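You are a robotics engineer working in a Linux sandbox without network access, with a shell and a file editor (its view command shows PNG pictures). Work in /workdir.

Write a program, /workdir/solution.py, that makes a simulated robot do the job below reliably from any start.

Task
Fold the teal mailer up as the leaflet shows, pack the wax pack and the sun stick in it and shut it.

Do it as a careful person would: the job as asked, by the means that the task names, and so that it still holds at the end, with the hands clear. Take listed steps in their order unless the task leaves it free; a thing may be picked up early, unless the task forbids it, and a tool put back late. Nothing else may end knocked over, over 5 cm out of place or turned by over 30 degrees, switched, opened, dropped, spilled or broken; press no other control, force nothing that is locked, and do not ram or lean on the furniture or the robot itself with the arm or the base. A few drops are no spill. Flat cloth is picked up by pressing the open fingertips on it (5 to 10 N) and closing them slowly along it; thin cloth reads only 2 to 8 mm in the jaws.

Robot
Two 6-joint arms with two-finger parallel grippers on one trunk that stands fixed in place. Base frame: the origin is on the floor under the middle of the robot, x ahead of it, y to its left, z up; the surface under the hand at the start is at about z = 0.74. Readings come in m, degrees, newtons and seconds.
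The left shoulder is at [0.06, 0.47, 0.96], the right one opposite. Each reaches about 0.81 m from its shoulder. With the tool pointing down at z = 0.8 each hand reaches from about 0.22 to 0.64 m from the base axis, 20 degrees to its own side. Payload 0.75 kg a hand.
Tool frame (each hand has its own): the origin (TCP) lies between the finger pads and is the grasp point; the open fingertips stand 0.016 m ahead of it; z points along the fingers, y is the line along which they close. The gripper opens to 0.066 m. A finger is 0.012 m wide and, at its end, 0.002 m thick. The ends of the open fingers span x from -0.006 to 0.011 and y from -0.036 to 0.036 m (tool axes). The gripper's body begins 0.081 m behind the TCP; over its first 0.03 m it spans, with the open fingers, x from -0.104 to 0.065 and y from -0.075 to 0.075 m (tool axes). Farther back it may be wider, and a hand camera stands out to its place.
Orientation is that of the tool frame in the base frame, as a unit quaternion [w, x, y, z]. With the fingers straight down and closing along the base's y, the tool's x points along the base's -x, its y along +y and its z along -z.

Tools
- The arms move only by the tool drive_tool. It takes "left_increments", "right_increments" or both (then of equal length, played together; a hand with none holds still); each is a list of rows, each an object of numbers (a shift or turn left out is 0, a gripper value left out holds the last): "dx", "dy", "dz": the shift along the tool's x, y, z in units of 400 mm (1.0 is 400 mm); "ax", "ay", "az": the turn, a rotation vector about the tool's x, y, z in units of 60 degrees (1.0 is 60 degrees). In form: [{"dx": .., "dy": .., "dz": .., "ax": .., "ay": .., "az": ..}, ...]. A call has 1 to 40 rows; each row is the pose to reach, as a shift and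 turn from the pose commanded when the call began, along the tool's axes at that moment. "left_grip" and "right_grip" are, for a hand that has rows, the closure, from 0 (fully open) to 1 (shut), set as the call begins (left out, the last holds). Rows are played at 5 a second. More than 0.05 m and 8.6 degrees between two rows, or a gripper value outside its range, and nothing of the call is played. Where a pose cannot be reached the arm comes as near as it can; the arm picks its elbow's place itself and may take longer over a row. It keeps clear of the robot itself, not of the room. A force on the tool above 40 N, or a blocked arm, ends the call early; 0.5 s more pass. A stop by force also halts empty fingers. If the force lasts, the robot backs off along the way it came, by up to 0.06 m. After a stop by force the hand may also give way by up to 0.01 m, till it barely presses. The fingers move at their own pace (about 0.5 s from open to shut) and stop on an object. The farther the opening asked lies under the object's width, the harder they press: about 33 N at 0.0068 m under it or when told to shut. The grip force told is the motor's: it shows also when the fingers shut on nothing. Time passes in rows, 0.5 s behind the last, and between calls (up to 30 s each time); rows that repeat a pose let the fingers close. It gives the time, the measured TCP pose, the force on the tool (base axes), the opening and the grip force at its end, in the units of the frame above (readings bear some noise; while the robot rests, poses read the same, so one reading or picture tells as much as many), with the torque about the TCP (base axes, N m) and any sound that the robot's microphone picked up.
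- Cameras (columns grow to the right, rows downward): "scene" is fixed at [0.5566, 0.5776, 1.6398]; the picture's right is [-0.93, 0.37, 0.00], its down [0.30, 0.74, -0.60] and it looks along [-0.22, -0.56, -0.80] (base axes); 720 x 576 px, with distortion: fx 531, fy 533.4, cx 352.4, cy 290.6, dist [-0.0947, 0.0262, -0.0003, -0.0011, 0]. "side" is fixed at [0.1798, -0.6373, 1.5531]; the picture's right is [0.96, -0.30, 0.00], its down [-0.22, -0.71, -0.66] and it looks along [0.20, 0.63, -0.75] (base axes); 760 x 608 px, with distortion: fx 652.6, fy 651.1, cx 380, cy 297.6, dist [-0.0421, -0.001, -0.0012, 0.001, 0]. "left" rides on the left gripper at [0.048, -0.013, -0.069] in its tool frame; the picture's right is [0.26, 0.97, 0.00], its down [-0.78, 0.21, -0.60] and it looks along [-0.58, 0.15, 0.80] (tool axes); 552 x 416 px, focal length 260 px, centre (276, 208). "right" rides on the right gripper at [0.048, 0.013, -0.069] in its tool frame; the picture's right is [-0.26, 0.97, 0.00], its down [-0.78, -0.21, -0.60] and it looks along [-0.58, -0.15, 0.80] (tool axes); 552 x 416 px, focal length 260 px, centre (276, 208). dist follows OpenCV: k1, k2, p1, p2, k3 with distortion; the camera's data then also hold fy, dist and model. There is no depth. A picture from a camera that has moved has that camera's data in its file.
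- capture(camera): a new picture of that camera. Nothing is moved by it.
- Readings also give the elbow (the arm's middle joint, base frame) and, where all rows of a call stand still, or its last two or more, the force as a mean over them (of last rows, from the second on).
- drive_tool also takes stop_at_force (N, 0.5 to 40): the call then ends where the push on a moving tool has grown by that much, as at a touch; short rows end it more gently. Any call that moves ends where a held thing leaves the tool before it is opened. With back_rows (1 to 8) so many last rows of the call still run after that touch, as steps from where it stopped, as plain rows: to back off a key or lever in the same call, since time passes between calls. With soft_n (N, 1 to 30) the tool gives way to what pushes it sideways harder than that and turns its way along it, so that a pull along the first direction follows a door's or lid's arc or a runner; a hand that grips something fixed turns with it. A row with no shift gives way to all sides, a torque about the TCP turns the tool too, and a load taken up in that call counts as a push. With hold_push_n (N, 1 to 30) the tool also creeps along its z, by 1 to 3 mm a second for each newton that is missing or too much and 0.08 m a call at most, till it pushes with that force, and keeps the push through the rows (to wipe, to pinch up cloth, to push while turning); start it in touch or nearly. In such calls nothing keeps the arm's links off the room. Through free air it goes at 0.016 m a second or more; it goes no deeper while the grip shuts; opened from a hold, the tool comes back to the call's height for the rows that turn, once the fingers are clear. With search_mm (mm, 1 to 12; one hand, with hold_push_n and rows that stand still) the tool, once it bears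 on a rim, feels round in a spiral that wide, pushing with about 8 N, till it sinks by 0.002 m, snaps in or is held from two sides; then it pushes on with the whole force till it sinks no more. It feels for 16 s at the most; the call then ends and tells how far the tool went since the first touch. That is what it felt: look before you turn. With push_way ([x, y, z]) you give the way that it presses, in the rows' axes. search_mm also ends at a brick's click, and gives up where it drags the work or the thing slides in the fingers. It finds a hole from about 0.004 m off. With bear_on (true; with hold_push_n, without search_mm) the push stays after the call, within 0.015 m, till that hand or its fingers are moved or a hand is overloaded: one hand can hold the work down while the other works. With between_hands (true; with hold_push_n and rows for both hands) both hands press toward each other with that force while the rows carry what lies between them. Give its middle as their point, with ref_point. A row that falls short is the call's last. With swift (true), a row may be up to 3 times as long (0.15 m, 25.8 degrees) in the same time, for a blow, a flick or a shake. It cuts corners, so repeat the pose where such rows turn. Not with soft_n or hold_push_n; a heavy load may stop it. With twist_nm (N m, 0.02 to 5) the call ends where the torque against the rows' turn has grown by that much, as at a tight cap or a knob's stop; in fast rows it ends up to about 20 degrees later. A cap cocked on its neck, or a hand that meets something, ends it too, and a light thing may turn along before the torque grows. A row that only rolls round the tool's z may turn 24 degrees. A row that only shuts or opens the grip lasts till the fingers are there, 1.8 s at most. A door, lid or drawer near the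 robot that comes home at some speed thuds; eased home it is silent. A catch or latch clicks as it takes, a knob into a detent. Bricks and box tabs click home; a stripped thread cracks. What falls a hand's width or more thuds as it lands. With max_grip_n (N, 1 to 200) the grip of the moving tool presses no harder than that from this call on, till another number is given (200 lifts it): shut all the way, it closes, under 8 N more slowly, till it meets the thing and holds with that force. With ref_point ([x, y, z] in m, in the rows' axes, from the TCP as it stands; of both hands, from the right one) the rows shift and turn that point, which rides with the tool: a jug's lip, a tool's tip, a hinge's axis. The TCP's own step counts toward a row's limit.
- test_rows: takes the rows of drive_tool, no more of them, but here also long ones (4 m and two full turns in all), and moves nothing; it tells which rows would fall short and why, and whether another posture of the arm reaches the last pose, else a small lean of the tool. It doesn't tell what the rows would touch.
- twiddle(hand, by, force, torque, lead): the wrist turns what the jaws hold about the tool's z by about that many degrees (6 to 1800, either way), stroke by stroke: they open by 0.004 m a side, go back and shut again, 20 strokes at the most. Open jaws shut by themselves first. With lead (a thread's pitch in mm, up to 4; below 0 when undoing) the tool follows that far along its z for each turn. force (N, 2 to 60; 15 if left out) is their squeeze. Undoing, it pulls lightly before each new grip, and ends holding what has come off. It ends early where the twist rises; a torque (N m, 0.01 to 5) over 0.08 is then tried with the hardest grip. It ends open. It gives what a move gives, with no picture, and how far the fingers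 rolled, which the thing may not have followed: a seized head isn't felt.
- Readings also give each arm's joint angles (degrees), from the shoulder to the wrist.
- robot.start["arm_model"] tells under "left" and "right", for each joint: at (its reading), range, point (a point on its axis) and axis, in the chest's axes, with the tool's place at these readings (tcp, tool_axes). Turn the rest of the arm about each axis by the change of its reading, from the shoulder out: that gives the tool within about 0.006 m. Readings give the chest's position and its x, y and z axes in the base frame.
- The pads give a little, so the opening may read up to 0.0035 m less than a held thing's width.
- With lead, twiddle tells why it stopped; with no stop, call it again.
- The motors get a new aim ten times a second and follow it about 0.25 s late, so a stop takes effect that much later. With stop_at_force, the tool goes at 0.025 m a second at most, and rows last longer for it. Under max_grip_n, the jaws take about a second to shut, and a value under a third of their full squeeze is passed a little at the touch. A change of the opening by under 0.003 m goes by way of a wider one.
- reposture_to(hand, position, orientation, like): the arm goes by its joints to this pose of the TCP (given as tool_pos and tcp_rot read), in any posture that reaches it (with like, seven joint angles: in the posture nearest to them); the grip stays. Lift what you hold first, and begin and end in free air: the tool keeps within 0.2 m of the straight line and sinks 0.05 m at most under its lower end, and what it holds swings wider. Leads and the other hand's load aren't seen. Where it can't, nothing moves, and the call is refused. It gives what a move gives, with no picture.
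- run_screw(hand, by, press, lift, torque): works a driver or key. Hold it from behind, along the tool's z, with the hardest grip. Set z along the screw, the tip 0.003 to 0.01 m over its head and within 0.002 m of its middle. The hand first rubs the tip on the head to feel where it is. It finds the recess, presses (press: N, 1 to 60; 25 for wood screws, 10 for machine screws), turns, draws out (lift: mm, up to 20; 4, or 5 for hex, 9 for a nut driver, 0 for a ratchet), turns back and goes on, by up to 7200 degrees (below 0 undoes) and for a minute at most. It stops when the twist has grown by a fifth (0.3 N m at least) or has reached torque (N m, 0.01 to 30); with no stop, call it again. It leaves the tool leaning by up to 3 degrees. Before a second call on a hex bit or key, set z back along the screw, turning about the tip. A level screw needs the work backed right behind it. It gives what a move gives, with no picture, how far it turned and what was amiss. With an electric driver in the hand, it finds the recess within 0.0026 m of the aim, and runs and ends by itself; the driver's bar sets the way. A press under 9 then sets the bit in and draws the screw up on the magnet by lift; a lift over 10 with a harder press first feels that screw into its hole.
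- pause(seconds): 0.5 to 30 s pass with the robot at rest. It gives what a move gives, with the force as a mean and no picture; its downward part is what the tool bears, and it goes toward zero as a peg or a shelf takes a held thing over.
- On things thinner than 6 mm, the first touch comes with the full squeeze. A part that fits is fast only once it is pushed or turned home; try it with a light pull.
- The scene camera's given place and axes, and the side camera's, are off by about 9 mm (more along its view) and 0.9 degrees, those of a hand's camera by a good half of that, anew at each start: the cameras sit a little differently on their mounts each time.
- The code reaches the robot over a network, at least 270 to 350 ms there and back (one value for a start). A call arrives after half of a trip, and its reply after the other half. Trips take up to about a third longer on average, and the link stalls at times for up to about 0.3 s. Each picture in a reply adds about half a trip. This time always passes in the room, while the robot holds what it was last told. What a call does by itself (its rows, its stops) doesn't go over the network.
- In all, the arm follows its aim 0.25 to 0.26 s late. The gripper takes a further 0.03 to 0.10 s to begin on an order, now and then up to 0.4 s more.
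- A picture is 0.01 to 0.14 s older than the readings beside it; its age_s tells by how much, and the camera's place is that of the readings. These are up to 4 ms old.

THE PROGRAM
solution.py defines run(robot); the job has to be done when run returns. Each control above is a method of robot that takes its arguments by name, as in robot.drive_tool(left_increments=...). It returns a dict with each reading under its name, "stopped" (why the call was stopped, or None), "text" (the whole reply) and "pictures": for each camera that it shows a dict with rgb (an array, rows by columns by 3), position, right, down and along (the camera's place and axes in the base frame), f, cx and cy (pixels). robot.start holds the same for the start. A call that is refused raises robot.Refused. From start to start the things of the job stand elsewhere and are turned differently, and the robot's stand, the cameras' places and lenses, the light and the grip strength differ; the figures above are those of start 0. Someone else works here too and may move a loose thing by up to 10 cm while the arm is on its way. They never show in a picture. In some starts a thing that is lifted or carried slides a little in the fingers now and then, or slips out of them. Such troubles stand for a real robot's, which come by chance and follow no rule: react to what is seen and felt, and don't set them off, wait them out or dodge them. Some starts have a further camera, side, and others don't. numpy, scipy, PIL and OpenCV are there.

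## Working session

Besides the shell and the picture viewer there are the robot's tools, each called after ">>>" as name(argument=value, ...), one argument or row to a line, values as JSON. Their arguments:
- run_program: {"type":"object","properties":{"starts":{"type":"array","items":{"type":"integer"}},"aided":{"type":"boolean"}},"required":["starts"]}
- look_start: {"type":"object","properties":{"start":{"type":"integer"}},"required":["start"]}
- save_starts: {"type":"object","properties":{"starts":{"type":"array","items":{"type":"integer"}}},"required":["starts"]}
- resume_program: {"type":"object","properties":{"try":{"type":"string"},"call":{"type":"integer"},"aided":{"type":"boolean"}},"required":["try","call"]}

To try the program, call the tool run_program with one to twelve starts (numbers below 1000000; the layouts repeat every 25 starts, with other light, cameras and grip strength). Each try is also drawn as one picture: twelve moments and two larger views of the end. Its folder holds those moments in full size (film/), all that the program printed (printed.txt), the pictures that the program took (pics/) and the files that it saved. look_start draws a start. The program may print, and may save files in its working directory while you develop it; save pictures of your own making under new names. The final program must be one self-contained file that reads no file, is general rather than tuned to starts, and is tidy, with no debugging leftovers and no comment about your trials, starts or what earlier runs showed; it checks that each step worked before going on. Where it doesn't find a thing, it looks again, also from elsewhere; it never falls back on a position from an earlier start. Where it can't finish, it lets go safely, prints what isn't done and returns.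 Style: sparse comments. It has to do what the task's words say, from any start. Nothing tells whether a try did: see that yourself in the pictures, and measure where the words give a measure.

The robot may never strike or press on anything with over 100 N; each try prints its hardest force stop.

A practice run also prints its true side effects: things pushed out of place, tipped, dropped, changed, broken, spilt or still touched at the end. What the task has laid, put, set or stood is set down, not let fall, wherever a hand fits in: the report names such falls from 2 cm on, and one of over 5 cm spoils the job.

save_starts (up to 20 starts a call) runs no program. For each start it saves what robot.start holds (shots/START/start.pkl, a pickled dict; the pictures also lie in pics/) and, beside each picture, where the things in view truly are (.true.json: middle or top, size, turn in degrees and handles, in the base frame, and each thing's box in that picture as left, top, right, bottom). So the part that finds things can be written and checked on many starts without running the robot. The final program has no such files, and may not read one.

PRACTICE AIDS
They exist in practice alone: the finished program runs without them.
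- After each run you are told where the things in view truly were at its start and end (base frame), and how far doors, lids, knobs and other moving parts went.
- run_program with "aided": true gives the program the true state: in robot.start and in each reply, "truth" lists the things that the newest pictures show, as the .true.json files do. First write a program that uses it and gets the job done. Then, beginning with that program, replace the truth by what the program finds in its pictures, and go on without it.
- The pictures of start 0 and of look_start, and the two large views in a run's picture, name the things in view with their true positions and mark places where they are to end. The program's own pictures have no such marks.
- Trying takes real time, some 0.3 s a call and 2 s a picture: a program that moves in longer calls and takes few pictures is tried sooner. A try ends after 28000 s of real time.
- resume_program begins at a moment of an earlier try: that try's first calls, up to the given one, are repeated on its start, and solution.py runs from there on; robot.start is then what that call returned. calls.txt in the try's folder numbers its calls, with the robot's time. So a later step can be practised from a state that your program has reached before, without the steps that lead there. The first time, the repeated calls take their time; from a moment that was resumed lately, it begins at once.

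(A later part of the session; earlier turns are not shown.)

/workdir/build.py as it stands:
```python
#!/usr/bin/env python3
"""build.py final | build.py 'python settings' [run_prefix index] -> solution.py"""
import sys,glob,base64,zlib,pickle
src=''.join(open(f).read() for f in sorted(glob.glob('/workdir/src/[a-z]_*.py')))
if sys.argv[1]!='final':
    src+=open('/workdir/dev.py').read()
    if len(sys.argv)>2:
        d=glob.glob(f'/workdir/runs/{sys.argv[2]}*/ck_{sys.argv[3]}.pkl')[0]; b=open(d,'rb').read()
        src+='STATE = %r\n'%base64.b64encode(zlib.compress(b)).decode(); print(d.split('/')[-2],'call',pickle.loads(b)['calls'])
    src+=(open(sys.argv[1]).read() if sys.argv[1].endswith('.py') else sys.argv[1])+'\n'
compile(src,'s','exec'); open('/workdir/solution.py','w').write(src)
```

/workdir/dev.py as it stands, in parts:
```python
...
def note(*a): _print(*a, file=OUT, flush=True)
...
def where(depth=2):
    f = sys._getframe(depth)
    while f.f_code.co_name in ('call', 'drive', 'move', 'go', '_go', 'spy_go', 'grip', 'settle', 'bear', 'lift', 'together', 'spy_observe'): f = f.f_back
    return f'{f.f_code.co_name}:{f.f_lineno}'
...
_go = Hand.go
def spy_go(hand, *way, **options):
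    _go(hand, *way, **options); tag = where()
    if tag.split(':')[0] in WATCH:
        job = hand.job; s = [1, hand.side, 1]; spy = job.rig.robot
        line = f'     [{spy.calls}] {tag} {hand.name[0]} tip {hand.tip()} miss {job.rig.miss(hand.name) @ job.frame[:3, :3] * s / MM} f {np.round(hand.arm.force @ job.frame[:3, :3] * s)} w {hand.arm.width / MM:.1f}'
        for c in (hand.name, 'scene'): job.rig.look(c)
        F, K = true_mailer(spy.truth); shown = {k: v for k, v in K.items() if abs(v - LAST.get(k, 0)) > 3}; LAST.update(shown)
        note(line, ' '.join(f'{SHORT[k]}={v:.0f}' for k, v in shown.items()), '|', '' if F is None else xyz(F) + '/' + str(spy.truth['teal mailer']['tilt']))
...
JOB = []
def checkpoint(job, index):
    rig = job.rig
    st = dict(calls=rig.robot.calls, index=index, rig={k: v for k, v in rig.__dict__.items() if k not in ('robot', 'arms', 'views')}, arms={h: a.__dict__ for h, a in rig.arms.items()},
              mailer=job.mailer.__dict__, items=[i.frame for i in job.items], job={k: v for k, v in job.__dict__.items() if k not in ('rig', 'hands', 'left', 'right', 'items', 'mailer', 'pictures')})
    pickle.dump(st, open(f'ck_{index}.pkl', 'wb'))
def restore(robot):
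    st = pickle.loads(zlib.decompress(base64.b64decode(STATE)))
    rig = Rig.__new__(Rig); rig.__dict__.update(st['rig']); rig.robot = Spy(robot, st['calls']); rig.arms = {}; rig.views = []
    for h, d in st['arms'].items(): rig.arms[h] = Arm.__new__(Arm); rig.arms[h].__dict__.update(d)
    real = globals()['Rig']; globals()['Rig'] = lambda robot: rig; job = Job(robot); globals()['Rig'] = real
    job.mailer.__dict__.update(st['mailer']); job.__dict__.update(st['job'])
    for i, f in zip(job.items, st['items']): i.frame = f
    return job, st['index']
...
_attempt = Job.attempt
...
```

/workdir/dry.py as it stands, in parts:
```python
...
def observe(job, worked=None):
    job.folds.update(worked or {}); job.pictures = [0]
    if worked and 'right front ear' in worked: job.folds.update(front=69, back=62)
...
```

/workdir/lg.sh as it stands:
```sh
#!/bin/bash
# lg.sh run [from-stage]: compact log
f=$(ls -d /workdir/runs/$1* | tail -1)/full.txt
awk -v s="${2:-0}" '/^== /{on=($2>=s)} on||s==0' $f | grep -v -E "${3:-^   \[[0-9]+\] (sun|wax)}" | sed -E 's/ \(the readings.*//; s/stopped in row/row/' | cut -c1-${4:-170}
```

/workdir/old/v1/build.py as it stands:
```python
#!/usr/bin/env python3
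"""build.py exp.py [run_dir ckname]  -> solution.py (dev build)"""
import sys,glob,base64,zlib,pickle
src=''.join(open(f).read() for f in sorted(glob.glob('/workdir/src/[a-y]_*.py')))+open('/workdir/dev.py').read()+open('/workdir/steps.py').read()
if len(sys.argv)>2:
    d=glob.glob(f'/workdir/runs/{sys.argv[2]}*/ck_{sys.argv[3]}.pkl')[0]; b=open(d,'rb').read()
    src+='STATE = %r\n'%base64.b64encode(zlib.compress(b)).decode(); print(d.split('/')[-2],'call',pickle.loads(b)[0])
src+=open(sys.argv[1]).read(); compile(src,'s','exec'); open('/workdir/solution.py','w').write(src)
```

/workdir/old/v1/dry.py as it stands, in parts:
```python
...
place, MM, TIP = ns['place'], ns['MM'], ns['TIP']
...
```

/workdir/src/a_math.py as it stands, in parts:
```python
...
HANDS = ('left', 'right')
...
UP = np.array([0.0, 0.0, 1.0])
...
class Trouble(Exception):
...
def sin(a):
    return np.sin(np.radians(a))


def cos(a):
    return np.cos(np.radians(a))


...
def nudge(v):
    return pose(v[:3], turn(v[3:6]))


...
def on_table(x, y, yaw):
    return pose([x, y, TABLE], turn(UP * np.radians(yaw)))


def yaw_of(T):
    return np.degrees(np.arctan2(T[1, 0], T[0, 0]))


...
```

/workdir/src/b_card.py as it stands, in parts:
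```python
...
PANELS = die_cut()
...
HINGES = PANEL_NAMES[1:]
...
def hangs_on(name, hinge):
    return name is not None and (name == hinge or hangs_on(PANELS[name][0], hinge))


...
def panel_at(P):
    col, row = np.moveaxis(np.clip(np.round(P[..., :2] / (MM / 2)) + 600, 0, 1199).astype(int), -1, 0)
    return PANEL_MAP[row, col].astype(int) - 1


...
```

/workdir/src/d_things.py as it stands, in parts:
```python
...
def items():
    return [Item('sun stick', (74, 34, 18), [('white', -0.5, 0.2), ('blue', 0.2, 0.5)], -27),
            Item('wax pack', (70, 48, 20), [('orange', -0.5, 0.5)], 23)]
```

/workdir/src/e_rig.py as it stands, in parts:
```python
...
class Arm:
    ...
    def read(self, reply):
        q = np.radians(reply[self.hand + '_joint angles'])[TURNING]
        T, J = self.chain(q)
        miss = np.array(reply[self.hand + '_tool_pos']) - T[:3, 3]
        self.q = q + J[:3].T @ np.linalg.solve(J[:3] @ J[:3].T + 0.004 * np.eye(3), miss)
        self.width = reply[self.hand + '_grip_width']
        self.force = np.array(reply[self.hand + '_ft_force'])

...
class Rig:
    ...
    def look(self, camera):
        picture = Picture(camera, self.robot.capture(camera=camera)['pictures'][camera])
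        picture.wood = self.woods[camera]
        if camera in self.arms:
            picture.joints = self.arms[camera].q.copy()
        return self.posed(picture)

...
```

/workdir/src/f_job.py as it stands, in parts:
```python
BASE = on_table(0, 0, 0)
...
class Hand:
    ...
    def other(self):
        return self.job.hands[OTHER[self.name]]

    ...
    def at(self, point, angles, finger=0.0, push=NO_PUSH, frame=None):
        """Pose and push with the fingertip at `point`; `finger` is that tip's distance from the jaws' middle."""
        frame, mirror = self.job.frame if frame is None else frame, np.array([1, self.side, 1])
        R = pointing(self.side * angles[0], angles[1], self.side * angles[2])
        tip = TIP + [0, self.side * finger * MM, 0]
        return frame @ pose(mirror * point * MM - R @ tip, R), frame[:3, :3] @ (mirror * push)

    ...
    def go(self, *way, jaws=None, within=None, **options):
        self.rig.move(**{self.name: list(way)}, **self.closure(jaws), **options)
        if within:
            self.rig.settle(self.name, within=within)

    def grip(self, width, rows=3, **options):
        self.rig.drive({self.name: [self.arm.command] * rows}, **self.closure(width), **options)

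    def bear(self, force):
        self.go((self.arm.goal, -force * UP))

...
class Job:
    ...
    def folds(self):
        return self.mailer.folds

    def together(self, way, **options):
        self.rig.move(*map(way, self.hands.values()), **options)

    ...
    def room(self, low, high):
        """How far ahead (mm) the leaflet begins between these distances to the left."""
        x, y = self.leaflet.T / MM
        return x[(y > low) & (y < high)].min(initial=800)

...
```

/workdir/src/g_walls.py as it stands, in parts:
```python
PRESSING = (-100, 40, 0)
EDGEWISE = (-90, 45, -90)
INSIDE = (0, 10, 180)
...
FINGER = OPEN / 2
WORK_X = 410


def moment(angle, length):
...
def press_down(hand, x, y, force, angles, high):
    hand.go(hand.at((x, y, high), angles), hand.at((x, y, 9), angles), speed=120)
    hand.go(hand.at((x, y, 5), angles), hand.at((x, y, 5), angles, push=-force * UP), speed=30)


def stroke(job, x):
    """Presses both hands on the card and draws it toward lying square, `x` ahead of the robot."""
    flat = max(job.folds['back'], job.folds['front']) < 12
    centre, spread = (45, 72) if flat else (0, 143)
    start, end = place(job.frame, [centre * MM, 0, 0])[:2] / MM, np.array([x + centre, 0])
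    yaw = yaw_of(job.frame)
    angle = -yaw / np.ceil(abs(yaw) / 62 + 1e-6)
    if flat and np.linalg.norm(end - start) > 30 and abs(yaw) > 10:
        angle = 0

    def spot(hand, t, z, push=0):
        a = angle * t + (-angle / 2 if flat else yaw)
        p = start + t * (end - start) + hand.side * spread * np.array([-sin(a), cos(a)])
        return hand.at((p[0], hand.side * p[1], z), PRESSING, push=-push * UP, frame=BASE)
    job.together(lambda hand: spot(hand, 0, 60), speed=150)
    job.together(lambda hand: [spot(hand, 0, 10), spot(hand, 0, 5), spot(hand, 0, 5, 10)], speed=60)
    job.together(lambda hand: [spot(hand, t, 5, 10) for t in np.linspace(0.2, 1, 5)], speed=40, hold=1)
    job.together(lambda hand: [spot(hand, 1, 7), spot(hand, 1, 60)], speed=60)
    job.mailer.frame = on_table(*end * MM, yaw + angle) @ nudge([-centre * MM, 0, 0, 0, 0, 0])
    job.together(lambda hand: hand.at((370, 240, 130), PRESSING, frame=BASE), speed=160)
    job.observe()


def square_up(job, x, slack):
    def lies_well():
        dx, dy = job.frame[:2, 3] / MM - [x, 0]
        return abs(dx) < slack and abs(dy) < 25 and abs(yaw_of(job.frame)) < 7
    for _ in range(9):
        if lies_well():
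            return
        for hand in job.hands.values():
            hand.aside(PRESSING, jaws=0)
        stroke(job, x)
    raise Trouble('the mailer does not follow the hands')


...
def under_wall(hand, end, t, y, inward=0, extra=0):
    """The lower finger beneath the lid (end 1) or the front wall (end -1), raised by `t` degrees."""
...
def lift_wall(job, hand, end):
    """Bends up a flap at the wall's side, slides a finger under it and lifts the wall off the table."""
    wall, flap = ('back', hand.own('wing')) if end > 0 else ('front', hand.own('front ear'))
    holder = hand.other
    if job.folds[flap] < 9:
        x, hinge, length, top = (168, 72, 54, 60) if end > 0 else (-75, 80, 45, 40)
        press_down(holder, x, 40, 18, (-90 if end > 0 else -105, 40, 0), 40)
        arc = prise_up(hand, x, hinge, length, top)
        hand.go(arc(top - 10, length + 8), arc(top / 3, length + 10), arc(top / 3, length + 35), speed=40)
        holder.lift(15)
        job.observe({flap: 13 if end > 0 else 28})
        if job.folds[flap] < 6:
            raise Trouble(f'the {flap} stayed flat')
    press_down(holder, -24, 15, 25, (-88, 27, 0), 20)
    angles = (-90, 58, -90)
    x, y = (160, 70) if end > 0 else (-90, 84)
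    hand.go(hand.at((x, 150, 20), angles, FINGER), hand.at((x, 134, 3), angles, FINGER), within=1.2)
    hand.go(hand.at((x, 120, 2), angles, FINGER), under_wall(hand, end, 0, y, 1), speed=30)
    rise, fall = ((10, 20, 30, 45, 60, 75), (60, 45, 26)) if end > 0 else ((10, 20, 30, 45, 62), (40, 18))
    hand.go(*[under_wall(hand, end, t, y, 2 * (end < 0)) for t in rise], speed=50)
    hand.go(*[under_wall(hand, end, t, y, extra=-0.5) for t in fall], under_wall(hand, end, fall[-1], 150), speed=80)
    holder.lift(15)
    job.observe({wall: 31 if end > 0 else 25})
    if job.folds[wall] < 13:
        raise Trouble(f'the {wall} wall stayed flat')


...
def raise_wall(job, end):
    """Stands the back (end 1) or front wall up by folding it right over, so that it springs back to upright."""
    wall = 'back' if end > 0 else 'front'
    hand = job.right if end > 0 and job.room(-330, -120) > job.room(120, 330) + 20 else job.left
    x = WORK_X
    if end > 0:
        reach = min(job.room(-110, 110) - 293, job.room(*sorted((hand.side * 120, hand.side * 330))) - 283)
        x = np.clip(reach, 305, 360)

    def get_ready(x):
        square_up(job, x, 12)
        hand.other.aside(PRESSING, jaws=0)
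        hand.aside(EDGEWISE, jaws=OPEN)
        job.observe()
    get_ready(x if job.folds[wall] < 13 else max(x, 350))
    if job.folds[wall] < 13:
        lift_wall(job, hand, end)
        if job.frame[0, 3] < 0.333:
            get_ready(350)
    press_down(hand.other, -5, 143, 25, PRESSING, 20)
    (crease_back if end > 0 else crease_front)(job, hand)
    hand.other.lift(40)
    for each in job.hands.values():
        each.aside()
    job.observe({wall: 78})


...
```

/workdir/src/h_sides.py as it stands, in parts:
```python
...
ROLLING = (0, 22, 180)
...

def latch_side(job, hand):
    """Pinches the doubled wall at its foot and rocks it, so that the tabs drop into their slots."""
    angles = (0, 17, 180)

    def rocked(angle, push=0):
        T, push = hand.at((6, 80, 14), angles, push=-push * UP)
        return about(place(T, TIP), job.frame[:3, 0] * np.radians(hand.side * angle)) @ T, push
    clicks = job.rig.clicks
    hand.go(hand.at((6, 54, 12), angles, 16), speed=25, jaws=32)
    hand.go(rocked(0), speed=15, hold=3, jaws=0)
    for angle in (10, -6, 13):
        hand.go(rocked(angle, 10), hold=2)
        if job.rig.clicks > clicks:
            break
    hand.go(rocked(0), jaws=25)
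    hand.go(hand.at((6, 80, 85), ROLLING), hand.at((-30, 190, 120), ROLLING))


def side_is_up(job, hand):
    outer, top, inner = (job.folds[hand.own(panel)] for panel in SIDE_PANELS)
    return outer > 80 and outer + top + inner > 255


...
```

View /workdir/tmp/m.png

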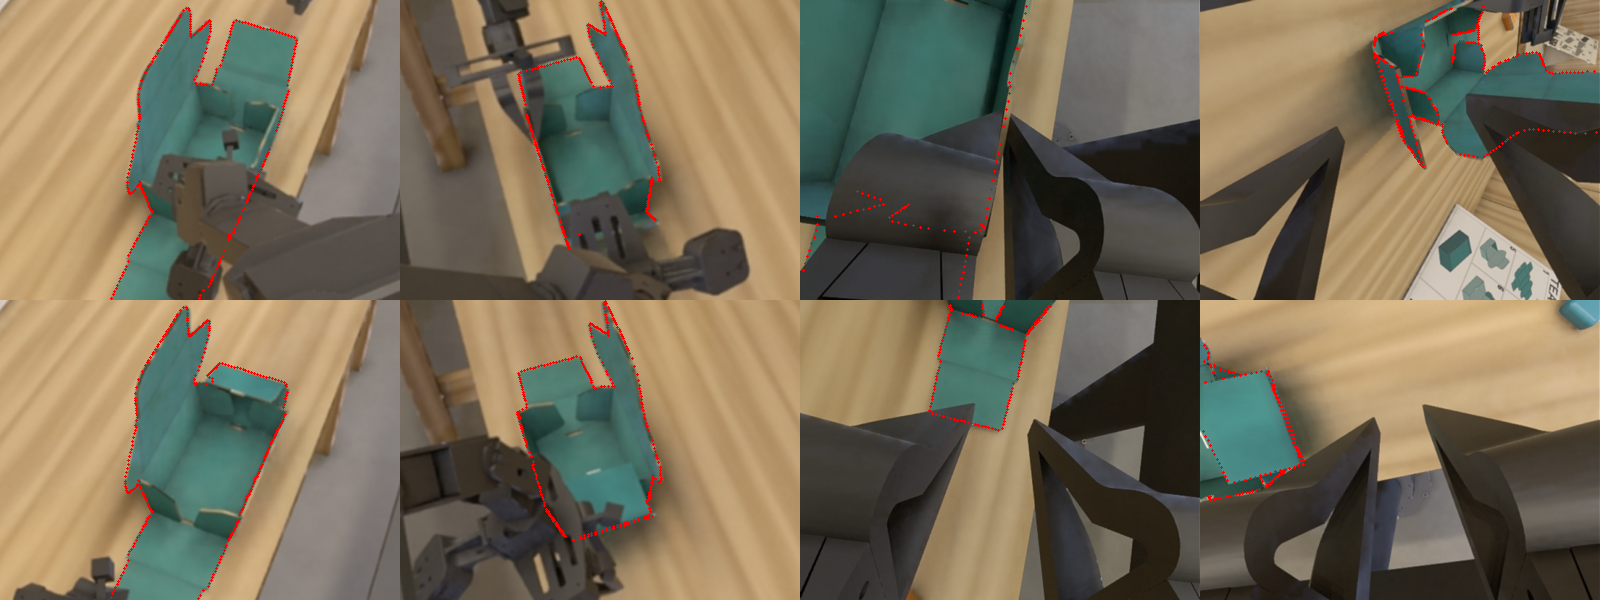

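```bash
cd /workdir; python3 - <<'E'
import re
p='src/g_walls.py'; s=open(p).read()
a=s.index('def stroke(job, x):'); b=s.index('def square_up')
s=s[:a]+'''def press_spots(job):
    """Points well within the flaps that still lie flat; these slide with a finger, as the floor does not."""
    raised = [hinge for hinge in HINGES if job.folds[hinge] > 12]
    flat = [i for i, name in enumerate(PANELS) if i and not any(hangs_on(name, hinge) for hinge in raised)]
    P = np.mgrid[-96:260:12, -204:205:12, 0:1].reshape(3, -1).T * MM
    if 'back' in raised or 'front' in raised:
        P = P[(np.abs(P[:, 1]) > 140 * MM) & (np.abs(P[:, 0]) < 20 * MM)]
    ring = 15 * MM * np.array([(cos(a), sin(a), 0) for a in range(0, 360, 30)])
    return P[np.isin(panel_at(P[:, None] + ring), flat).all(1)]


def stroke(job, x):
    """Presses both hands on the card and takes it as far as they can toward lying square, `x` ahead of the robot."""
    start, end, yaw = place(job.frame, BLANK_MIDDLE)[:2], BLANK_MIDDLE[:2] + [x * MM, 0], yaw_of(job.frame)
    way = [(*(start + t * (end - start)), yaw) for t in np.linspace(0, 1, 4)]
    way += [(*end, a) for a in np.linspace(yaw, 0, int(abs(yaw) / 10) + 2)[1:]]
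    frames = [on_table(*v) @ nudge([*-BLANK_MIDDLE, 0, 0, 0]) for v in way]
    X, Y, _ = np.transpose([place(frame, press_spots(job)) for frame in frames]) / MM
    ahead = (X > 290) & (X < min(540, job.room(-400, 400) - 70)) & (np.abs(Y) < 270)
    fits = (ahead & (Y > -50))[:, None] & (ahead & (Y < 50)) & (Y[:, None] - Y > 150)
    reach = np.cumprod(fits, 2).sum(2)
    span = np.hypot(X[:, None, 0] - X[:, 0], Y[:, None, 0] - Y[:, 0])
    pair = np.unravel_index(np.argmax(np.minimum(reach, 14) - np.abs(span - 290) / 60), reach.shape)
    last, spots = min(reach[pair], 14) - 1, dict(zip(HANDS, pair))
    if last < 1:
        raise Trouble('the mailer lies out of reach')

    def spot(hand, step, z, push=0):
        i = spots[hand.name]
        return hand.at((X[i, step], hand.side * Y[i, step], z), PRESSING, push=-push * UP, frame=BASE)
    job.together(lambda hand: spot(hand, 0, 60), speed=150)
    job.together(lambda hand: [spot(hand, 0, 10), spot(hand, 0, 5), spot(hand, 0, 5, 10)], speed=60)
    job.together(lambda hand: [spot(hand, step + 1, 5, 10) for step in range(last)], speed=50, hold=1)
    job.together(lambda hand: [spot(hand, last, 7), spot(hand, last, 60)], speed=60)
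    job.mailer.frame = frames[last]
    job.together(lambda hand: hand.at((370, 240, 130), PRESSING, frame=BASE), speed=160)
    job.observe()


'''+s[b:]
s=s.replace("WORK_X = 410\n","WORK_X = 410\nBLANK_MIDDLE = np.array([40.0, 0, 0]) * MM\n")
s=s.replace("(-75, 80, 45, 40)","(-75, 80, 45, 55)")
s=s.replace("under_wall(hand, end, t, y, 2 * (end < 0)) for t in rise]","under_wall(hand, end, t, np.interp(t, (5, 25), (y, 70))) for t in rise]")
s=s.replace("under_wall(hand, end, t, y, extra=-0.5)","under_wall(hand, end, t, 70, extra=-0.5)")
s=s.replace("    press_down(hand.other, -5, 143, 25, PRESSING, 20)\n","    hand.other.go(hand.other.at((-5, 143, 40), BRACING), jaws=60)\n    press_down(hand.other, -5, 143, 25, BRACING, 20)\n")
s=s.replace("EDGEWISE =","BRACING = (-90, 40, 0)\nEDGEWISE =")
open(p,'w').write(s)
p='dev.py'; s=open(p).read()
s=s.replace('''def spy_go(hand, *way, **options):
    _go(hand, *way, **options); tag = where()
    if tag.split(':')[0] in WATCH:
''','''SPLIT = 99; CAMS = None
def spy_go(hand, *way, **options):
    tag = where()
    if tag.split(':')[0] not in WATCH: return _go(hand, *way, **options)
    for i in range(0, len(way), SPLIT):
        _go(hand, *way[i:i + SPLIT], **(options if i + SPLIT >= len(way) else {k: v for k, v in options.items() if k not in ('hold', 'within')}))
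''').replace("for c in (hand.name, 'scene'): job.rig.look(c)","for c in CAMS or (hand.name, 'scene'): job.rig.look(c)")
s=s.replace("    job.mailer.__dict__.update(st['mailer'])","    job.mailer.__dict__.update(st['mailer'])")
open(p,'w').write(s)
E
cat dry.py; ./dry.py 2>&1 | tail -30; ./build.py 'WATCH=["roll_side","latch_side"]; SPLIT=1; STOP=8; Job.attempt.__defaults__=None; _attempt.__defaults__=(1,)' 045_start3 7
```

```text
#!/usr/bin/env python3
"""dry.py starts... : kinematic dry run: reach, joint limits, clearances."""
import sys, itertools, collections, cv2
exec(open('/workdir/load.py').read()); exec(open('/workdir/src/z_run.py').read())
from scipy.spatial import cKDTree
SRC = ''.join(open(f).read() for f in sorted(glob.glob('/workdir/src/[a-z]_*.py'))).split('\n')
def box(x, y, z, step=9):
    return np.array(list(itertools.product(*[np.linspace(a, b, max(2, int(abs(b - a) / step) + 1)) for a, b in (x, y, z)])))
def shell(x, y, z):
    P = box(x, y, z); return P[np.any((P == P.min(0)) | (P == P.max(0)), 1)]
CL = {}
def cloud(hand, w):
    w = round(w)
    if (hand, w) in CL: return CL[hand, w]
    s = 1 if hand == 'left' else -1; P = {}; F = []
    for z in np.linspace(12, -72, 14):
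        t = min(1, (17 - z) / 62)
        for x in np.linspace(-1.4 - 23.6 * t, 8.8 + 21.2 * t, 2 + int(4 * t)):
            for y in np.linspace(5.4 * t, 2 + 28 * t, 2): F += [(x, w / 2 + y, z), (x, -w / 2 - y, z)]
    P['finger'] = np.array(F); P['rail'] = shell((-20, 30), (-77, 77), (-98, -72)); P['body'] = shell((-25, 30), (-35, 35), (-190, -98))
    P['cam'] = shell((40, 68), (-s * 13 - 12, -s * 13 + 12), (-92, -68)); P['stalk'] = shell((-110, -60), (-22, 22), (-135, -90))
    CL[hand, w] = np.vstack(list(P.values())) * MM, np.concatenate([[k] * len(v) for k, v in P.items()]); return CL[hand, w]
CP = {}
for n, (*_, o) in PANELS.items():
    c = np.float32(o[:, :2] / MM); lo, hi = c.min(0), c.max(0)
    P = [(x, y) for x in np.arange(lo[0], hi[0], 6) for y in np.arange(lo[1], hi[1], 6) if cv2.pointPolygonTest(c, (float(x), float(y)), False) >= 0]
    P += [a + t * (b - a) for a, b in zip(c, np.roll(c, -1, 0)) for t in np.arange(0, 1, 5 / np.linalg.norm(b - a))]
    CP[n] = np.c_[np.array(P), np.full(len(P), 1.3)] * MM
LABEL = np.concatenate([[n] * len(P) for n, P in CP.items()])
WARN = collections.defaultdict(list); CARDCHECK = '-c' in sys.argv
def drive(self, paths, **o):
    self.robot.calls += (len(next(iter(self.subdivided(paths).values()))) + 39) // 40; self.robot.rows += len(next(iter(paths.values())))
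    f = sys._getframe(1)
    while f.f_code.co_name in ('move', 'go', 'grip', 'settle', 'bear', 'lift', 'together'): f = f.f_back
    tag = f'{f.f_code.co_name}:{f.f_lineno}' + (f'<{f.f_back.f_code.co_name}:{f.f_back.f_lineno}' if f.f_code.co_name in ('aside', 'press_down', 'prise_up') else '')
    tree = None
    if CARDCHECK:
        T = panel_poses(job.frame, job.folds); card = np.vstack([place(t, P) for t, P in zip(T, CP.values())]); up = card[:, 2] > 0.748
        if up.any(): tree = cKDTree(card[up])
    for h, a in self.arms.items():
        if h + '_grip' in o:
            a.width = max(0.002, 0.066 * (1 - o[h + '_grip']))
            if o.get('max_grip_n') == 20: held[:] = [min(job.items, key=lambda i: gap(i.frame, a.now)[0])]; a.width = held[0].size[1]
    W = {}; C = {h: cloud(h, a.width / MM) for h, a in self.arms.items()}
    def worst(k, v, info, lim):
        if v < lim and (k not in W or v < W[k][0]): W[k] = (round(float(v)), info)
    n = len(next(iter(paths.values())))
    for i in [*range(1, n - 1, 2), n - 1]:
        pts = {}
        for h, a in self.arms.items():
            if h in paths:
                q = a.aimed if i == n - 1 or np.any(np.abs(a.push) > 8) else paths[h][i]; a.q = q
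                m = np.degrees(np.minimum(q - a.range[:, 0], a.range[:, 1] - q)); worst('limit', m.min(), int(m.argmin()), 4)
                worst('singular', abs(np.degrees(q[4])), '', 15)
            P = pts[h] = place(a.now, C[h][0]); names = C[h][1]
            if h in paths:
                d = np.where(names == 'finger', 1, P[:, 2] - 0.74); worst('table', d.min() / MM, names[d.argmin()], 4)
                d = np.maximum(P[:, 0] - 0.178, P[:, 2] - 0.835); worst('platform', d.min() / MM, names[d.argmin()], 12)
                if P[:, 0].max() > 0.53:
                    d = leaf.query(P[:, :2] - np.outer(P[:, 2] - 0.74, [0.3, 0]), distance_upper_bound=0.05)[0]; worst('leaflet', d.min() / MM, names[d.argmin()], 18)
                if f.f_code.co_name not in ('pick', 'park', 'pack', 'release'):
                    for it in job.items:
                        d = np.linalg.norm(np.maximum(np.abs(place(inv(it.frame), P) - [0, 0, 0.01]) - it.size / 2, 0), axis=1); worst('item', d.min() / MM, names[d.argmin()], 12)
                if tree:
                    d, j = tree.query(P, distance_upper_bound=0.006)
                    for k in np.nonzero(d < 0.006)[0]: worst(f'{names[k]}-{LABEL[up][j[k]]}', d[k] / MM, '', 6)
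        if gap(self.arms['left'].now, self.arms['right'].now)[0] < 0.3:
            d, j = cKDTree(pts['left']).query(pts['right'], distance_upper_bound=0.03)
            if d.min() < 1: worst('hands', d.min() / MM, C['left'][1][j[d.argmin()]] + '/' + C['right'][1][d.argmin()], 22)
    for h in paths: a = self.arms[h]; a.q = a.aimed.copy(); a.told = a.chain(a.q)[0]
    for k, v in W.items(): WARN[tag, k].append((v[0], S, str(v[1])))
Rig.drive = drive; Rig.look = lambda *a: None; held = []
def observe(job, worked=None):
    job.folds.update(worked or {}); job.pictures = [0]
    if worked and 'right front ear' in worked: job.folds.update(front=69, back=62)
Job.observe = observe; Item.find = lambda *a: True
def release(job, hand, width):
    it = held[0]; tip = place(hand.arm.goal, TIP); y = hand.arm.goal[:3, 1]; it.frame = on_table(*tip[:2], np.degrees(np.arctan2(y[1], y[0])) + 90); hand.grip(width)
def survey(job):
    job.rig.move(*map(stand_back, job.hands.values()), speed=200, spin=40, swing=True)
    above = on_table(np.clip(blank[0, 3], 0.36, 0.39), np.clip(blank[1, 3], -0.05, 0.05), 0)
    for hand in job.hands.values():
        for point, angles in SURVEY: hand.go(hand.at(point, angles, frame=above), speed=200, spin=40, swing=True)
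        hand.go(stand_back(hand), speed=200, spin=40, swing=True)
    job.mailer = Mailer(blank); job.surveyed = True
def attempt(job, what, step, done):
    try: step()
    except Trouble as t:
        tb = t.__traceback__; chain = []
        while tb: chain.append(f'{tb.tb_frame.f_code.co_name}:{tb.tb_lineno}'); tb = tb.tb_next
        print(S, 'TROUBLE', what, t, chain[1:-2]); job.rig.carrying = False
    if what.startswith('raising the back'): job.xb = job.frame[0, 3]
    return True
Job.attempt = attempt
for S in [int(a) for a in sys.argv[1:] if a[0] != '-'] or range(25):
    class R: start = start(S); Refused = Exception; calls = 0; rows = 0
    job = Job(R()); T = truth(S); m = T['teal mailer']; blank = on_table(*m['centre'][:2], m['yaw'] + 90)
    P = [Picture(c, d) for c, d in R.start['pictures'].items() if c in ('scene', 'side')]
    for p in P: p.wood = wood_tint(p)
    job.leaflet = find_leaflet(P); leaf = cKDTree(job.leaflet)
    for it in job.items: it.frame = on_table(*T[it.name]['centre'][:2], T[it.name]['yaw'])
    for name, step, done in stages(job): job.attempt(name, step, done)
    print(S, f'xb={job.xb:.3f}', job.rig.robot.calls, job.rig.robot.rows, end='; ', flush=True)
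print()
for (tag, k), v in WARN.items(): v.sort(); print(f'{tag} {k} {v[0][0]} {v[0][2]}', sorted({s for _, s, _ in v}) if len({s for _, s, _ in v}) < 9 else f'x{len({s for _, s, _ in v})} worst {v[0][1]}')
0 xb=0.347 287 2396; 1 xb=0.343 294 2449; 2 xb=0.355 287 2374; 3 xb=0.360 294 2481; 4 xb=0.360 294 2469; 5 xb=0.335 287 2416; 6 xb=0.360 287 2387; 7 xb=0.347 287 2388; 8 xb=0.360 294 2449; 9 xb=0.360 287 2381; 10 xb=0.360 294 2427; 11 xb=0.355 287 2378; 12 xb=0.360 294 2477; 13 xb=0.360 287 2386; 14 xb=0.360 287 2407; 15 xb=0.360 287 2406; 16 xb=0.360 287 2391; 17 xb=0.339 301 2498; 18 xb=0.350 298 2441; 19 xb=0.360 294 2481; 20 xb=0.347 287 2381; 21 xb=0.360 287 2391; 22 xb=0.360 294 2466; 23 xb=0.360 294 2456; 24 xb=0.360 287 2416; 
fold_ear:1225 hands 18 rail/rail x25 worst 0
latch_side:1338 hands 17 finger/rail x25 worst 0
stroke:1084 limit 3 1 [1, 17, 22]
stroke:1083 limit 2 1 [3, 23]
crease_back:1161 platform 11 rail [5]
pick:1433 platform 8 rail [7]
pick:1434 platform 7 rail [7]
stroke:1085 limit 4 1 [22]
045_start3 call 528
```

>>> resume_program(
  try="045_start3",
  call=528,
  aided=true,
)

```text
start 3: the program ran to its end; ended at 1115 s after 104 calls; force stops 0; side effects: none; picture: runs/047_start3/film.png
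truly, at the start (base frame, m): teal mailer middle [0.505, -0.101, 0.741], turned 95.0 degrees; wax pack middle [0.518, 0.278, 0.75], turned 167.0 degrees; teal mailer inside top [0.501, -0.102, 0.743], turned 95.0 degrees; sun stick middle [0.471, -0.398, 0.749], turned 143.0 degrees; teal mailer left back ear middle [0.436, -0.209, 0.741], turned to 0.0 degrees (shut 90.0, open 0.0); teal mailer left lid wing middle [0.356, -0.21, 0.741], turned to 0.0 degrees (shut 90.0, open 0.0); teal mailer left wall top middle [0.519, -0.25, 0.741], turned to -0.0 degrees (shut 90.0, open 0.0); teal mailer left inner wall middle [0.522, -0.284, 0.741], turned to -0.0 degrees (shut 90.0, open 0.0); teal mailer left outer wall middle [0.516, -0.216, 0.741], turned to -0.0 degrees (shut 90.0, open 0.0); teal mailer back wall middle [0.425, -0.109, 0.741], turned to -0.0 degrees (shut 90.0, open 0.0); teal mailer lid middle [0.346, -0.116, 0.741], turned to -0.0 degrees (shut 90.0, open 0.0); teal mailer left front ear middle [0.593, -0.195, 0.741], turned to -0.0 degrees (shut 90.0, open 0.0); teal mailer tuck flap middle [0.272, -0.123, 0.741], turned to -0.0 degrees (shut 90.0, open 0.0); teal mailer right lid wing middle [0.338, -0.021, 0.741], turned to 0.0 degrees (shut 90.0, open 0.0); teal mailer front wall middle [0.585, -0.094, 0.741], turned to 0.0 degrees (shut 90.0, open 0.0); teal mailer right back ear middle [0.417, -0.008, 0.741], turned to 0.0 degrees (shut 90.0, open 0.0)
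truly, at the end (base frame, m): teal mailer middle [0.391, 0.002, 0.741], turned -91.0 degrees; wax pack middle [0.434, 0.433, 0.75], turned 50.0 degrees; teal mailer inside top [0.395, 0.002, 0.743], turned -91.0 degrees; sun stick middle [0.439, -0.439, 0.749], turned 130.0 degrees; teal mailer right wall top middle [0.389, -0.121, 0.794], turned to 42.3 degrees (shut 90.0, open 0.0); teal mailer left inner wall middle [0.394, 0.186, 0.743], turned to 1.0 degrees (shut 90.0, open 0.0); teal mailer right inner wall middle [0.39, -0.092, 0.807], turned to 67.2 degrees (shut 90.0, open 0.0); teal mailer right lid wing middle [0.451, -0.094, 0.85], turned to 1.1 degrees (shut 90.0, open 0.0); teal mailer left wall top middle [0.393, 0.152, 0.742], turned to 1.0 degrees (shut 90.0, open 0.0); teal mailer left lid wing middle [0.45, 0.095, 0.85], turned to 11.6 degrees (shut 90.0, open 0.0); teal mailer right outer wall middle [0.389, -0.101, 0.766], turned to 50.9 degrees (shut 90.0, open 0.0); teal mailer right front ear middle [0.355, -0.081, 0.775], turned to 80.0 degrees (shut 90.0, open 0.0); teal mailer left outer wall middle [0.393, 0.117, 0.742], turned to 0.5 degrees (shut 90.0, open 0.0); teal mailer right back ear middle [0.424, -0.081, 0.775], turned to 83.2 degrees (shut 90.0, open 0.0); teal mailer left front ear middle [0.357, 0.085, 0.775], turned to 82.5 degrees (shut 90.0, open 0.0); teal mailer left back ear middle [0.427, 0.085, 0.775], turned to 80.8 degrees (shut 90.0, open 0.0)
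truly, parts that move: teal mailer left back ear turns from 90 (shut) to 0 (open) degrees: 0 at the start, -10.2 to 157.3 on the way, 80.8 at the end; teal mailer left lid wing turns from 90 (shut) to 0 (open) degrees: 0 at the start, 0 to 38.2 on the way, 11.6 at the end; teal mailer left wall top turns from 90 (shut) to 0 (open) degrees: -0 at the start, -0 to 1.3 on the way, 1 at the end; teal mailer left inner wall turns from 90 (shut) to 0 (open) degrees: -0 at the start, -0 to 1.3 on the way, 1 at the end; teal mailer left outer wall turns from 90 (shut) to 0 (open) degrees: -0 at the start, -2.5 to 0.5 on the way, 0.5 at the end; teal mailer back wall turns from 90 (shut) to 0 (open) degrees: -0 at the start, -0.1 to 89.8 on the way, 77.7 at the end; teal mailer lid turns from 90 (shut) to 0 (open) degrees: -0 at the start, -0 to 35.8 on the way, 13 at the end; teal mailer left front ear turns from 90 (shut) to 0 (open) degrees: -0 at the start, -4.6 to 159.5 on the way, 82.5 at the end
[632] Not done: folding the right side; folding the left side; packing the sun stick; packing the wax pack; folding the wings and the tuck; shutting the lid
calls 632 clock 1112.2 F=78 B=79 Lid=13 Tk=1 lo=3 lt=-2 li=-1 lfe=83 lbe=81 lw=14 ro=52 rt=42 ri=67 rfe=80 rbe=83 rw=2
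```

```bash
cd /workdir; ./lg.sh 047 7 | cut -c1-150; ./mm.py 047 15 5 330 right 1
```

```text
== 7 folding the right side (call 528, 0 s)
[537] fold_side:1354 F=67 B=59 Lid=16 lfe=83 lbe=81 lw=14 rfe=80 rbe=83 | 410 3 -1  || err -0.4 0.9 0.2 
[547] clamp_front:1277 F=89 B=64 | 390 3 -1  || err -0.0 0.7 0.1 
[558] push_back_upright:1296 B=79 Lid=13 | 390 3 0  || err 0.6 0.8 -0.5 
[571] fold_side:1360 ro=42 rt=8 ri=7 rfe=84 | 390 4 0  || err 1.1 1.0 -0.3 ri+5 rt-6
     [573] roll_side:1321 r tip [-20.6 257.7  90. ] miss [ 1.4  2.3 -0. ] f [ 0. -2.  4.] w 36.0  | 390 4 0/0
     [576] roll_side:1321 r tip [ -2.  223.8  59.6] miss [-0.   0.4 -0.4] f [-4.  5.  3.] w 36.0  | 390 4 0/0
     [579] roll_side:1323 r tip [ -3.9 127.3  81.7] miss [-1.9 -1.5 -1.6] f [-5.  8.  1.] w 35.9 ri=12 rt=14 ro=78 rfe=88 | 390 4 0/0
     [582] roll_side:1323 r tip [-3.4 93.5 80.2] miss [-1.4  5.7 -5. ] f [-6. 15.  4.] w 34.9 rt=28 ri=16 ro=90 rbe=90 | 390 4 0/0
     [585] roll_side:1323 r tip [-1.3 85.3 74.2] miss [ 0.7  5.1 -3.4] f [-5. 11.  5.] w 35.3 rt=56 | 390 4 0/0
     [588] roll_side:1323 r tip [ 0.7 80.2 67.8] miss [2.7 3.5 0.2] f [-5.  9.  8.] w 35.3 rt=65 ri=32 | 391 4 0/0
     [591] roll_side:1323 r tip [ 1.9 78.1 62.5] miss [3.9 2.5 0.8] f [-4.  8.  7.] w 35.8 ri=48 | 391 4 0/0
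     [594] roll_side:1323 r tip [ 1.1 75.6 51.8] miss [ 3.1  2.1 -0.9] f [-3.  5.  4.] w 36.5 ri=67 | 391 4 0/0
     [597] roll_side:1323 r tip [-2.8 74.7 30.2] miss [-0.8  1.7 -3.8] f [-3.  5.  4.] w 36.1 ri=76 rt=76 | 391 4 0/0
     [600] latch_side:1335 r tip [ 6.7 70.3 11.6] miss [ 0.7  0.3 -0.4] f [-5.  7.  3.] w 32.2 ri=85 | 391 4 0/0
     [603] latch_side:1336 r tip [ 8.3 79.9 11. ] miss [ 2.3 -0.1 -3. ] f [  7. -12.  -6.] w 8.4 ri=112 rt=68 | 392 4 0/0
     [606] latch_side:1338 r tip [ 8.  81.9 10.7] miss [ 2.   1.9 -3.3] f [-6. 10. 12.] w 11.5  | 392 4 0/0
     [609] latch_side:1338 r tip [ 6.9 80.5 10.1] miss [ 0.9  0.5 -3.9] f [  7. -12.   0.] w 8.8 ri=115 rt=65 | 391 3 -1/0
     [612] latch_side:1338 r tip [ 8.1 84.2  8.5] miss [ 2.1  4.2 -5.5] f [-6. 13. 12.] w 14.9 ri=110 rt=70 | 391 3 0/0
     [615] latch_side:1341 r tip [ 5.7 81.6  9.6] miss [-0.3  1.6 -4.4] f [ 5. -9. -5.] w 25.3 rt=64 | 391 3 0/0
     [618] latch_side:1342 r tip [ 6.5 82.7 80.6] miss [ 0.5  2.7 -4.4] f [ 6. -8. -2.] w 25.2 ri=67 rt=42 rbe=83 ro=52 | 391 3 0/0
     [621] latch_side:1342 r tip [-28.6 191.6 119.2] miss [ 1.4  1.6 -0.8] f [ 5. -6. -3.] w 25.2  | 391 3 0/0
[632] fold_side:1368 F=78 rfe=80 | 391 2 -1  || err 0.1 1.5 0.2 rt+14 ri+27
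[632] Not done: folding the right side; folding the left side; packing the sun stick; packing the wax pack; folding the wings and the tuck; shutting t
calls 632 clock 1112.2 F=78 B=79 Lid=13 Tk=1 lo=3 lt=-2 li=-1 lfe=83 lbe=81 lw=14 ro=52 rt=42 ri=67 rfe=80 rbe=83 rw=2
```

View /workdir/tmp/m.png

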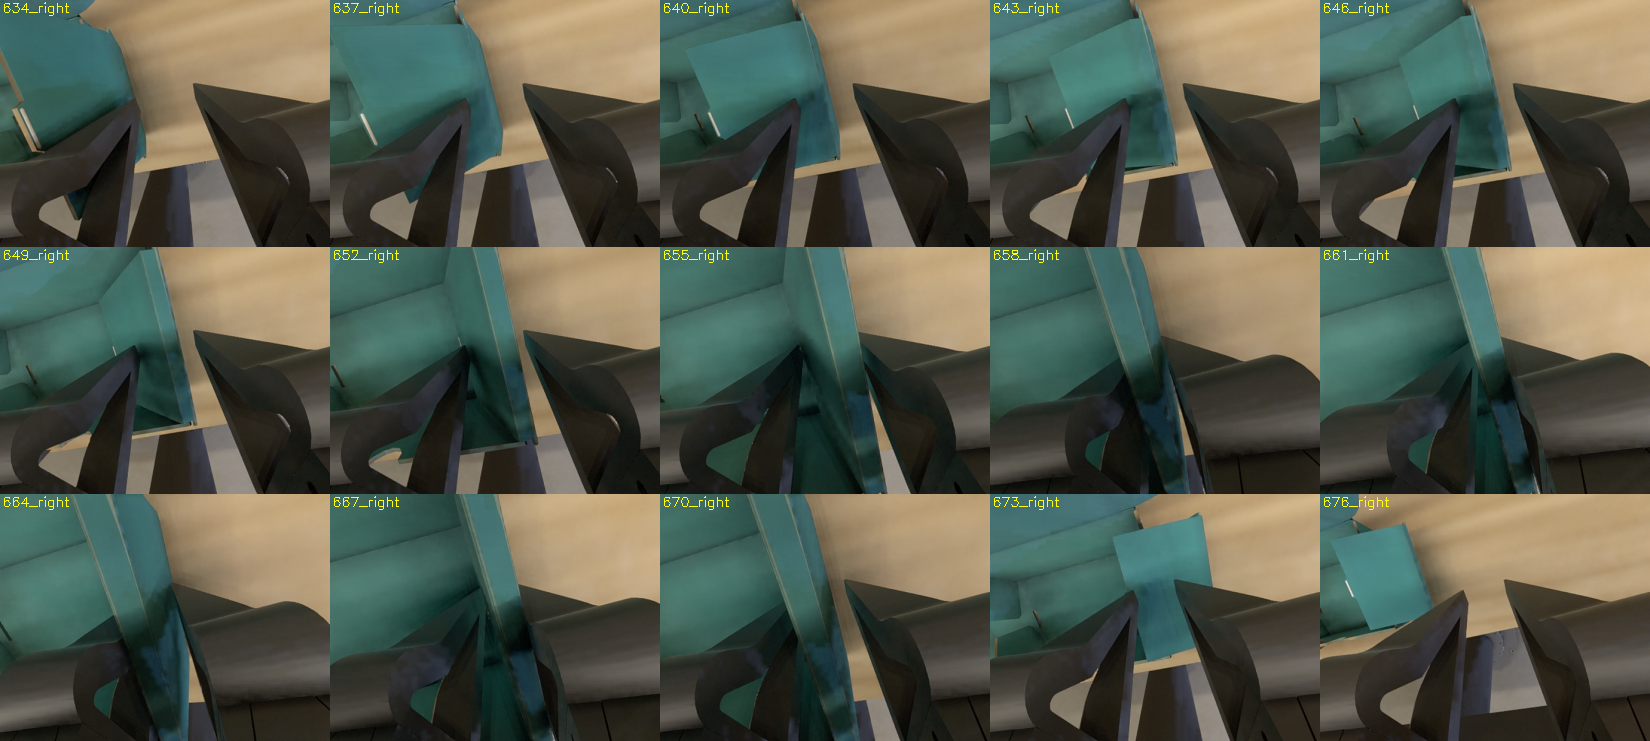

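```bash
cd /workdir; cat >> dev.py <<'E'
def ck_before(*names):
    for name in names:
        def wrapped(job, *a, f=globals()[name], name=name, **k):
            tag = name + ''.join(x.name[0] for x in a if hasattr(x, 'name')) + ''.join(str(x) for x in a if isinstance(x, int))
            checkpoint(job, tag); note(f'   ck {tag} {job.rig.robot.calls}'); return f(job, *a, **k)
        globals()[name] = wrapped
def resume(robot):
    job, _ = restore(robot); JOB.append(job); return job
def once(): _attempt.__defaults__ = (1,)
E
python3 - <<'E'
p='src/h_sides.py'; s=open(p).read()
a=s.index('def latch_side'); b=s.index('def side_is_up')
s=s[:a]+'''def latch_side(job, hand):
    """Pinches the doubled wall lightly and wipes down it, so that the tabs drop into their slots."""
    angles = (0, 17, 180)
    clicks = job.rig.clicks
    hand.go(hand.at((6, 58, 26), angles, 16), speed=25, jaws=32)
    for force in (8, 14, 20):
        hand.go(hand.at((6, 80, 28), angles), speed=15, hold=8, jaws=0, max_grip_n=force)
        hand.go(hand.at((6, 80, 22), angles, push=-force * UP), hand.at((6, 80, 12), angles, push=-force * UP), speed=20, hold=2)
        hand.bear(0)
        hand.grip(16, max_grip_n=200)
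        if job.rig.clicks > clicks:
            break
    hand.go(hand.at((6, 80, 85), ROLLING), hand.at((-30, 190, 120), ROLLING), jaws=25)


'''+s[b:]
open(p,'w').write(s)
p='src/g_walls.py'; s=open(p).read()
s=s.replace("(X > 290) & (X < min(540, job.room(-400, 400) - 70)) & (np.abs(Y) < 270)","(X > 300) & (X < min(540, job.room(-400, 400) - 70)) & (np.abs(Y) < 230)")
open(p,'w').write(s)
E
./build.py 'WATCH=["latch_side"]; SPLIT=1; CAMS=["right"]; STOP=8; once(); ck_before("latch_side","roll_side")' 045_start3 7
```

```text
045_start3 call 528
```

>>> resume_program(
  try="045_start3",
  call=528,
  aided=true,
)

```text
start 3: the program ran to its end; ended at 1119 s after 88 calls; force stops 0; side effects: none; picture: runs/048_start3/film.png
truly, at the start (base frame, m): teal mailer middle [0.505, -0.101, 0.741], turned 95.0 degrees; wax pack middle [0.518, 0.278, 0.75], turned 167.0 degrees; teal mailer inside top [0.501, -0.102, 0.743], turned 95.0 degrees; sun stick middle [0.471, -0.398, 0.749], turned 143.0 degrees; teal mailer left back ear middle [0.436, -0.209, 0.741], turned to 0.0 degrees (shut 90.0, open 0.0); teal mailer left lid wing middle [0.356, -0.21, 0.741], turned to 0.0 degrees (shut 90.0, open 0.0); teal mailer left wall top middle [0.519, -0.25, 0.741], turned to -0.0 degrees (shut 90.0, open 0.0); teal mailer left inner wall middle [0.522, -0.284, 0.741], turned to -0.0 degrees (shut 90.0, open 0.0); teal mailer left outer wall middle [0.516, -0.216, 0.741], turned to -0.0 degrees (shut 90.0, open 0.0); teal mailer back wall middle [0.425, -0.109, 0.741], turned to -0.0 degrees (shut 90.0, open 0.0); teal mailer lid middle [0.346, -0.116, 0.741], turned to -0.0 degrees (shut 90.0, open 0.0); teal mailer left front ear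 middle [0.593, -0.195, 0.741], turned to -0.0 degrees (shut 90.0, open 0.0); teal mailer tuck flap middle [0.272, -0.123, 0.741], turned to -0.0 degrees (shut 90.0, open 0.0); teal mailer right lid wing middle [0.338, -0.021, 0.741], turned to 0.0 degrees (shut 90.0, open 0.0); teal mailer front wall middle [0.585, -0.094, 0.741], turned to 0.0 degrees (shut 90.0, open 0.0); teal mailer right back ear middle [0.417, -0.008, 0.741], turned to 0.0 degrees (shut 90.0, open 0.0)
truly, at the end (base frame, m): teal mailer middle [0.391, 0.002, 0.741], turned -90.0 degrees; wax pack middle [0.434, 0.433, 0.75], turned 50.0 degrees; teal mailer inside top [0.395, 0.002, 0.743], turned -90.0 degrees; sun stick middle [0.439, -0.439, 0.749], turned 130.0 degrees; teal mailer right wall top middle [0.39, -0.122, 0.794], turned to 34.4 degrees (shut 90.0, open 0.0); teal mailer left inner wall middle [0.392, 0.185, 0.744], turned to 1.0 degrees (shut 90.0, open 0.0); teal mailer right inner wall middle [0.391, -0.094, 0.809], turned to 71.5 degrees (shut 90.0, open 0.0); teal mailer right lid wing middle [0.453, -0.094, 0.85], turned to 1.1 degrees (shut 90.0, open 0.0); teal mailer left wall top middle [0.392, 0.151, 0.742], turned to 1.0 degrees (shut 90.0, open 0.0); teal mailer right outer wall middle [0.391, -0.102, 0.766], turned to 50.5 degrees (shut 90.0, open 0.0); teal mailer left lid wing middle [0.451, 0.096, 0.85], turned to 11.6 degrees (shut 90.0, open 0.0); teal mailer right front ear middle [0.356, -0.082, 0.775], turned to 80.1 degrees (shut 90.0, open 0.0); teal mailer left outer wall middle [0.392, 0.117, 0.742], turned to 0.6 degrees (shut 90.0, open 0.0); teal mailer right back ear middle [0.426, -0.081, 0.776], turned to 83.2 degrees (shut 90.0, open 0.0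); teal mailer left front ear middle [0.357, 0.085, 0.775], turned to 82.5 degrees (shut 90.0, open 0.0); teal mailer left back ear middle [0.427, 0.085, 0.775], turned to 80.9 degrees (shut 90.0, open 0.0)
truly, parts that move: teal mailer left back ear turns from 90 (shut) to 0 (open) degrees: 0 at the start, 0 to 81.1 on the way, 80.9 at the end; teal mailer left lid wing turns from 90 (shut) to 0 (open) degrees: 0 at the start, 0 to 13.5 on the way, 11.6 at the end; teal mailer left wall top turns from 90 (shut) to 0 (open) degrees: -0 at the start, -0 to 1.2 on the way, 1 at the end; teal mailer left inner wall turns from 90 (shut) to 0 (open) degrees: -0 at the start, -0 to 1.2 on the way, 1 at the end; teal mailer left outer wall turns from 90 (shut) to 0 (open) degrees: -0 at the start, -0 to 0.6 on the way, 0.6 at the end; teal mailer back wall turns from 90 (shut) to 0 (open) degrees: -0 at the start, -0 to 90 on the way, 77 at the end; teal mailer lid turns from 90 (shut) to 0 (open) degrees: -0 at the start, -0 to 15.6 on the way, 12.9 at the end; teal mailer left front ear turns from 90 (shut) to 0 (open) degrees: -0 at the start, -0 to 82.7 on the way, 82.5 at the end
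[616] Not done: folding the right side; folding the left side; packing the sun stick; packing the wax pack; folding the wings and the tuck; shutting the lid
calls 616 clock 1116.2 F=79 B=79 Lid=13 Tk=1 lo=3 lt=-2 li=-1 lfe=83 lbe=81 lw=14 ro=50 rt=35 ri=72 rfe=80 rbe=83 rw=2
```

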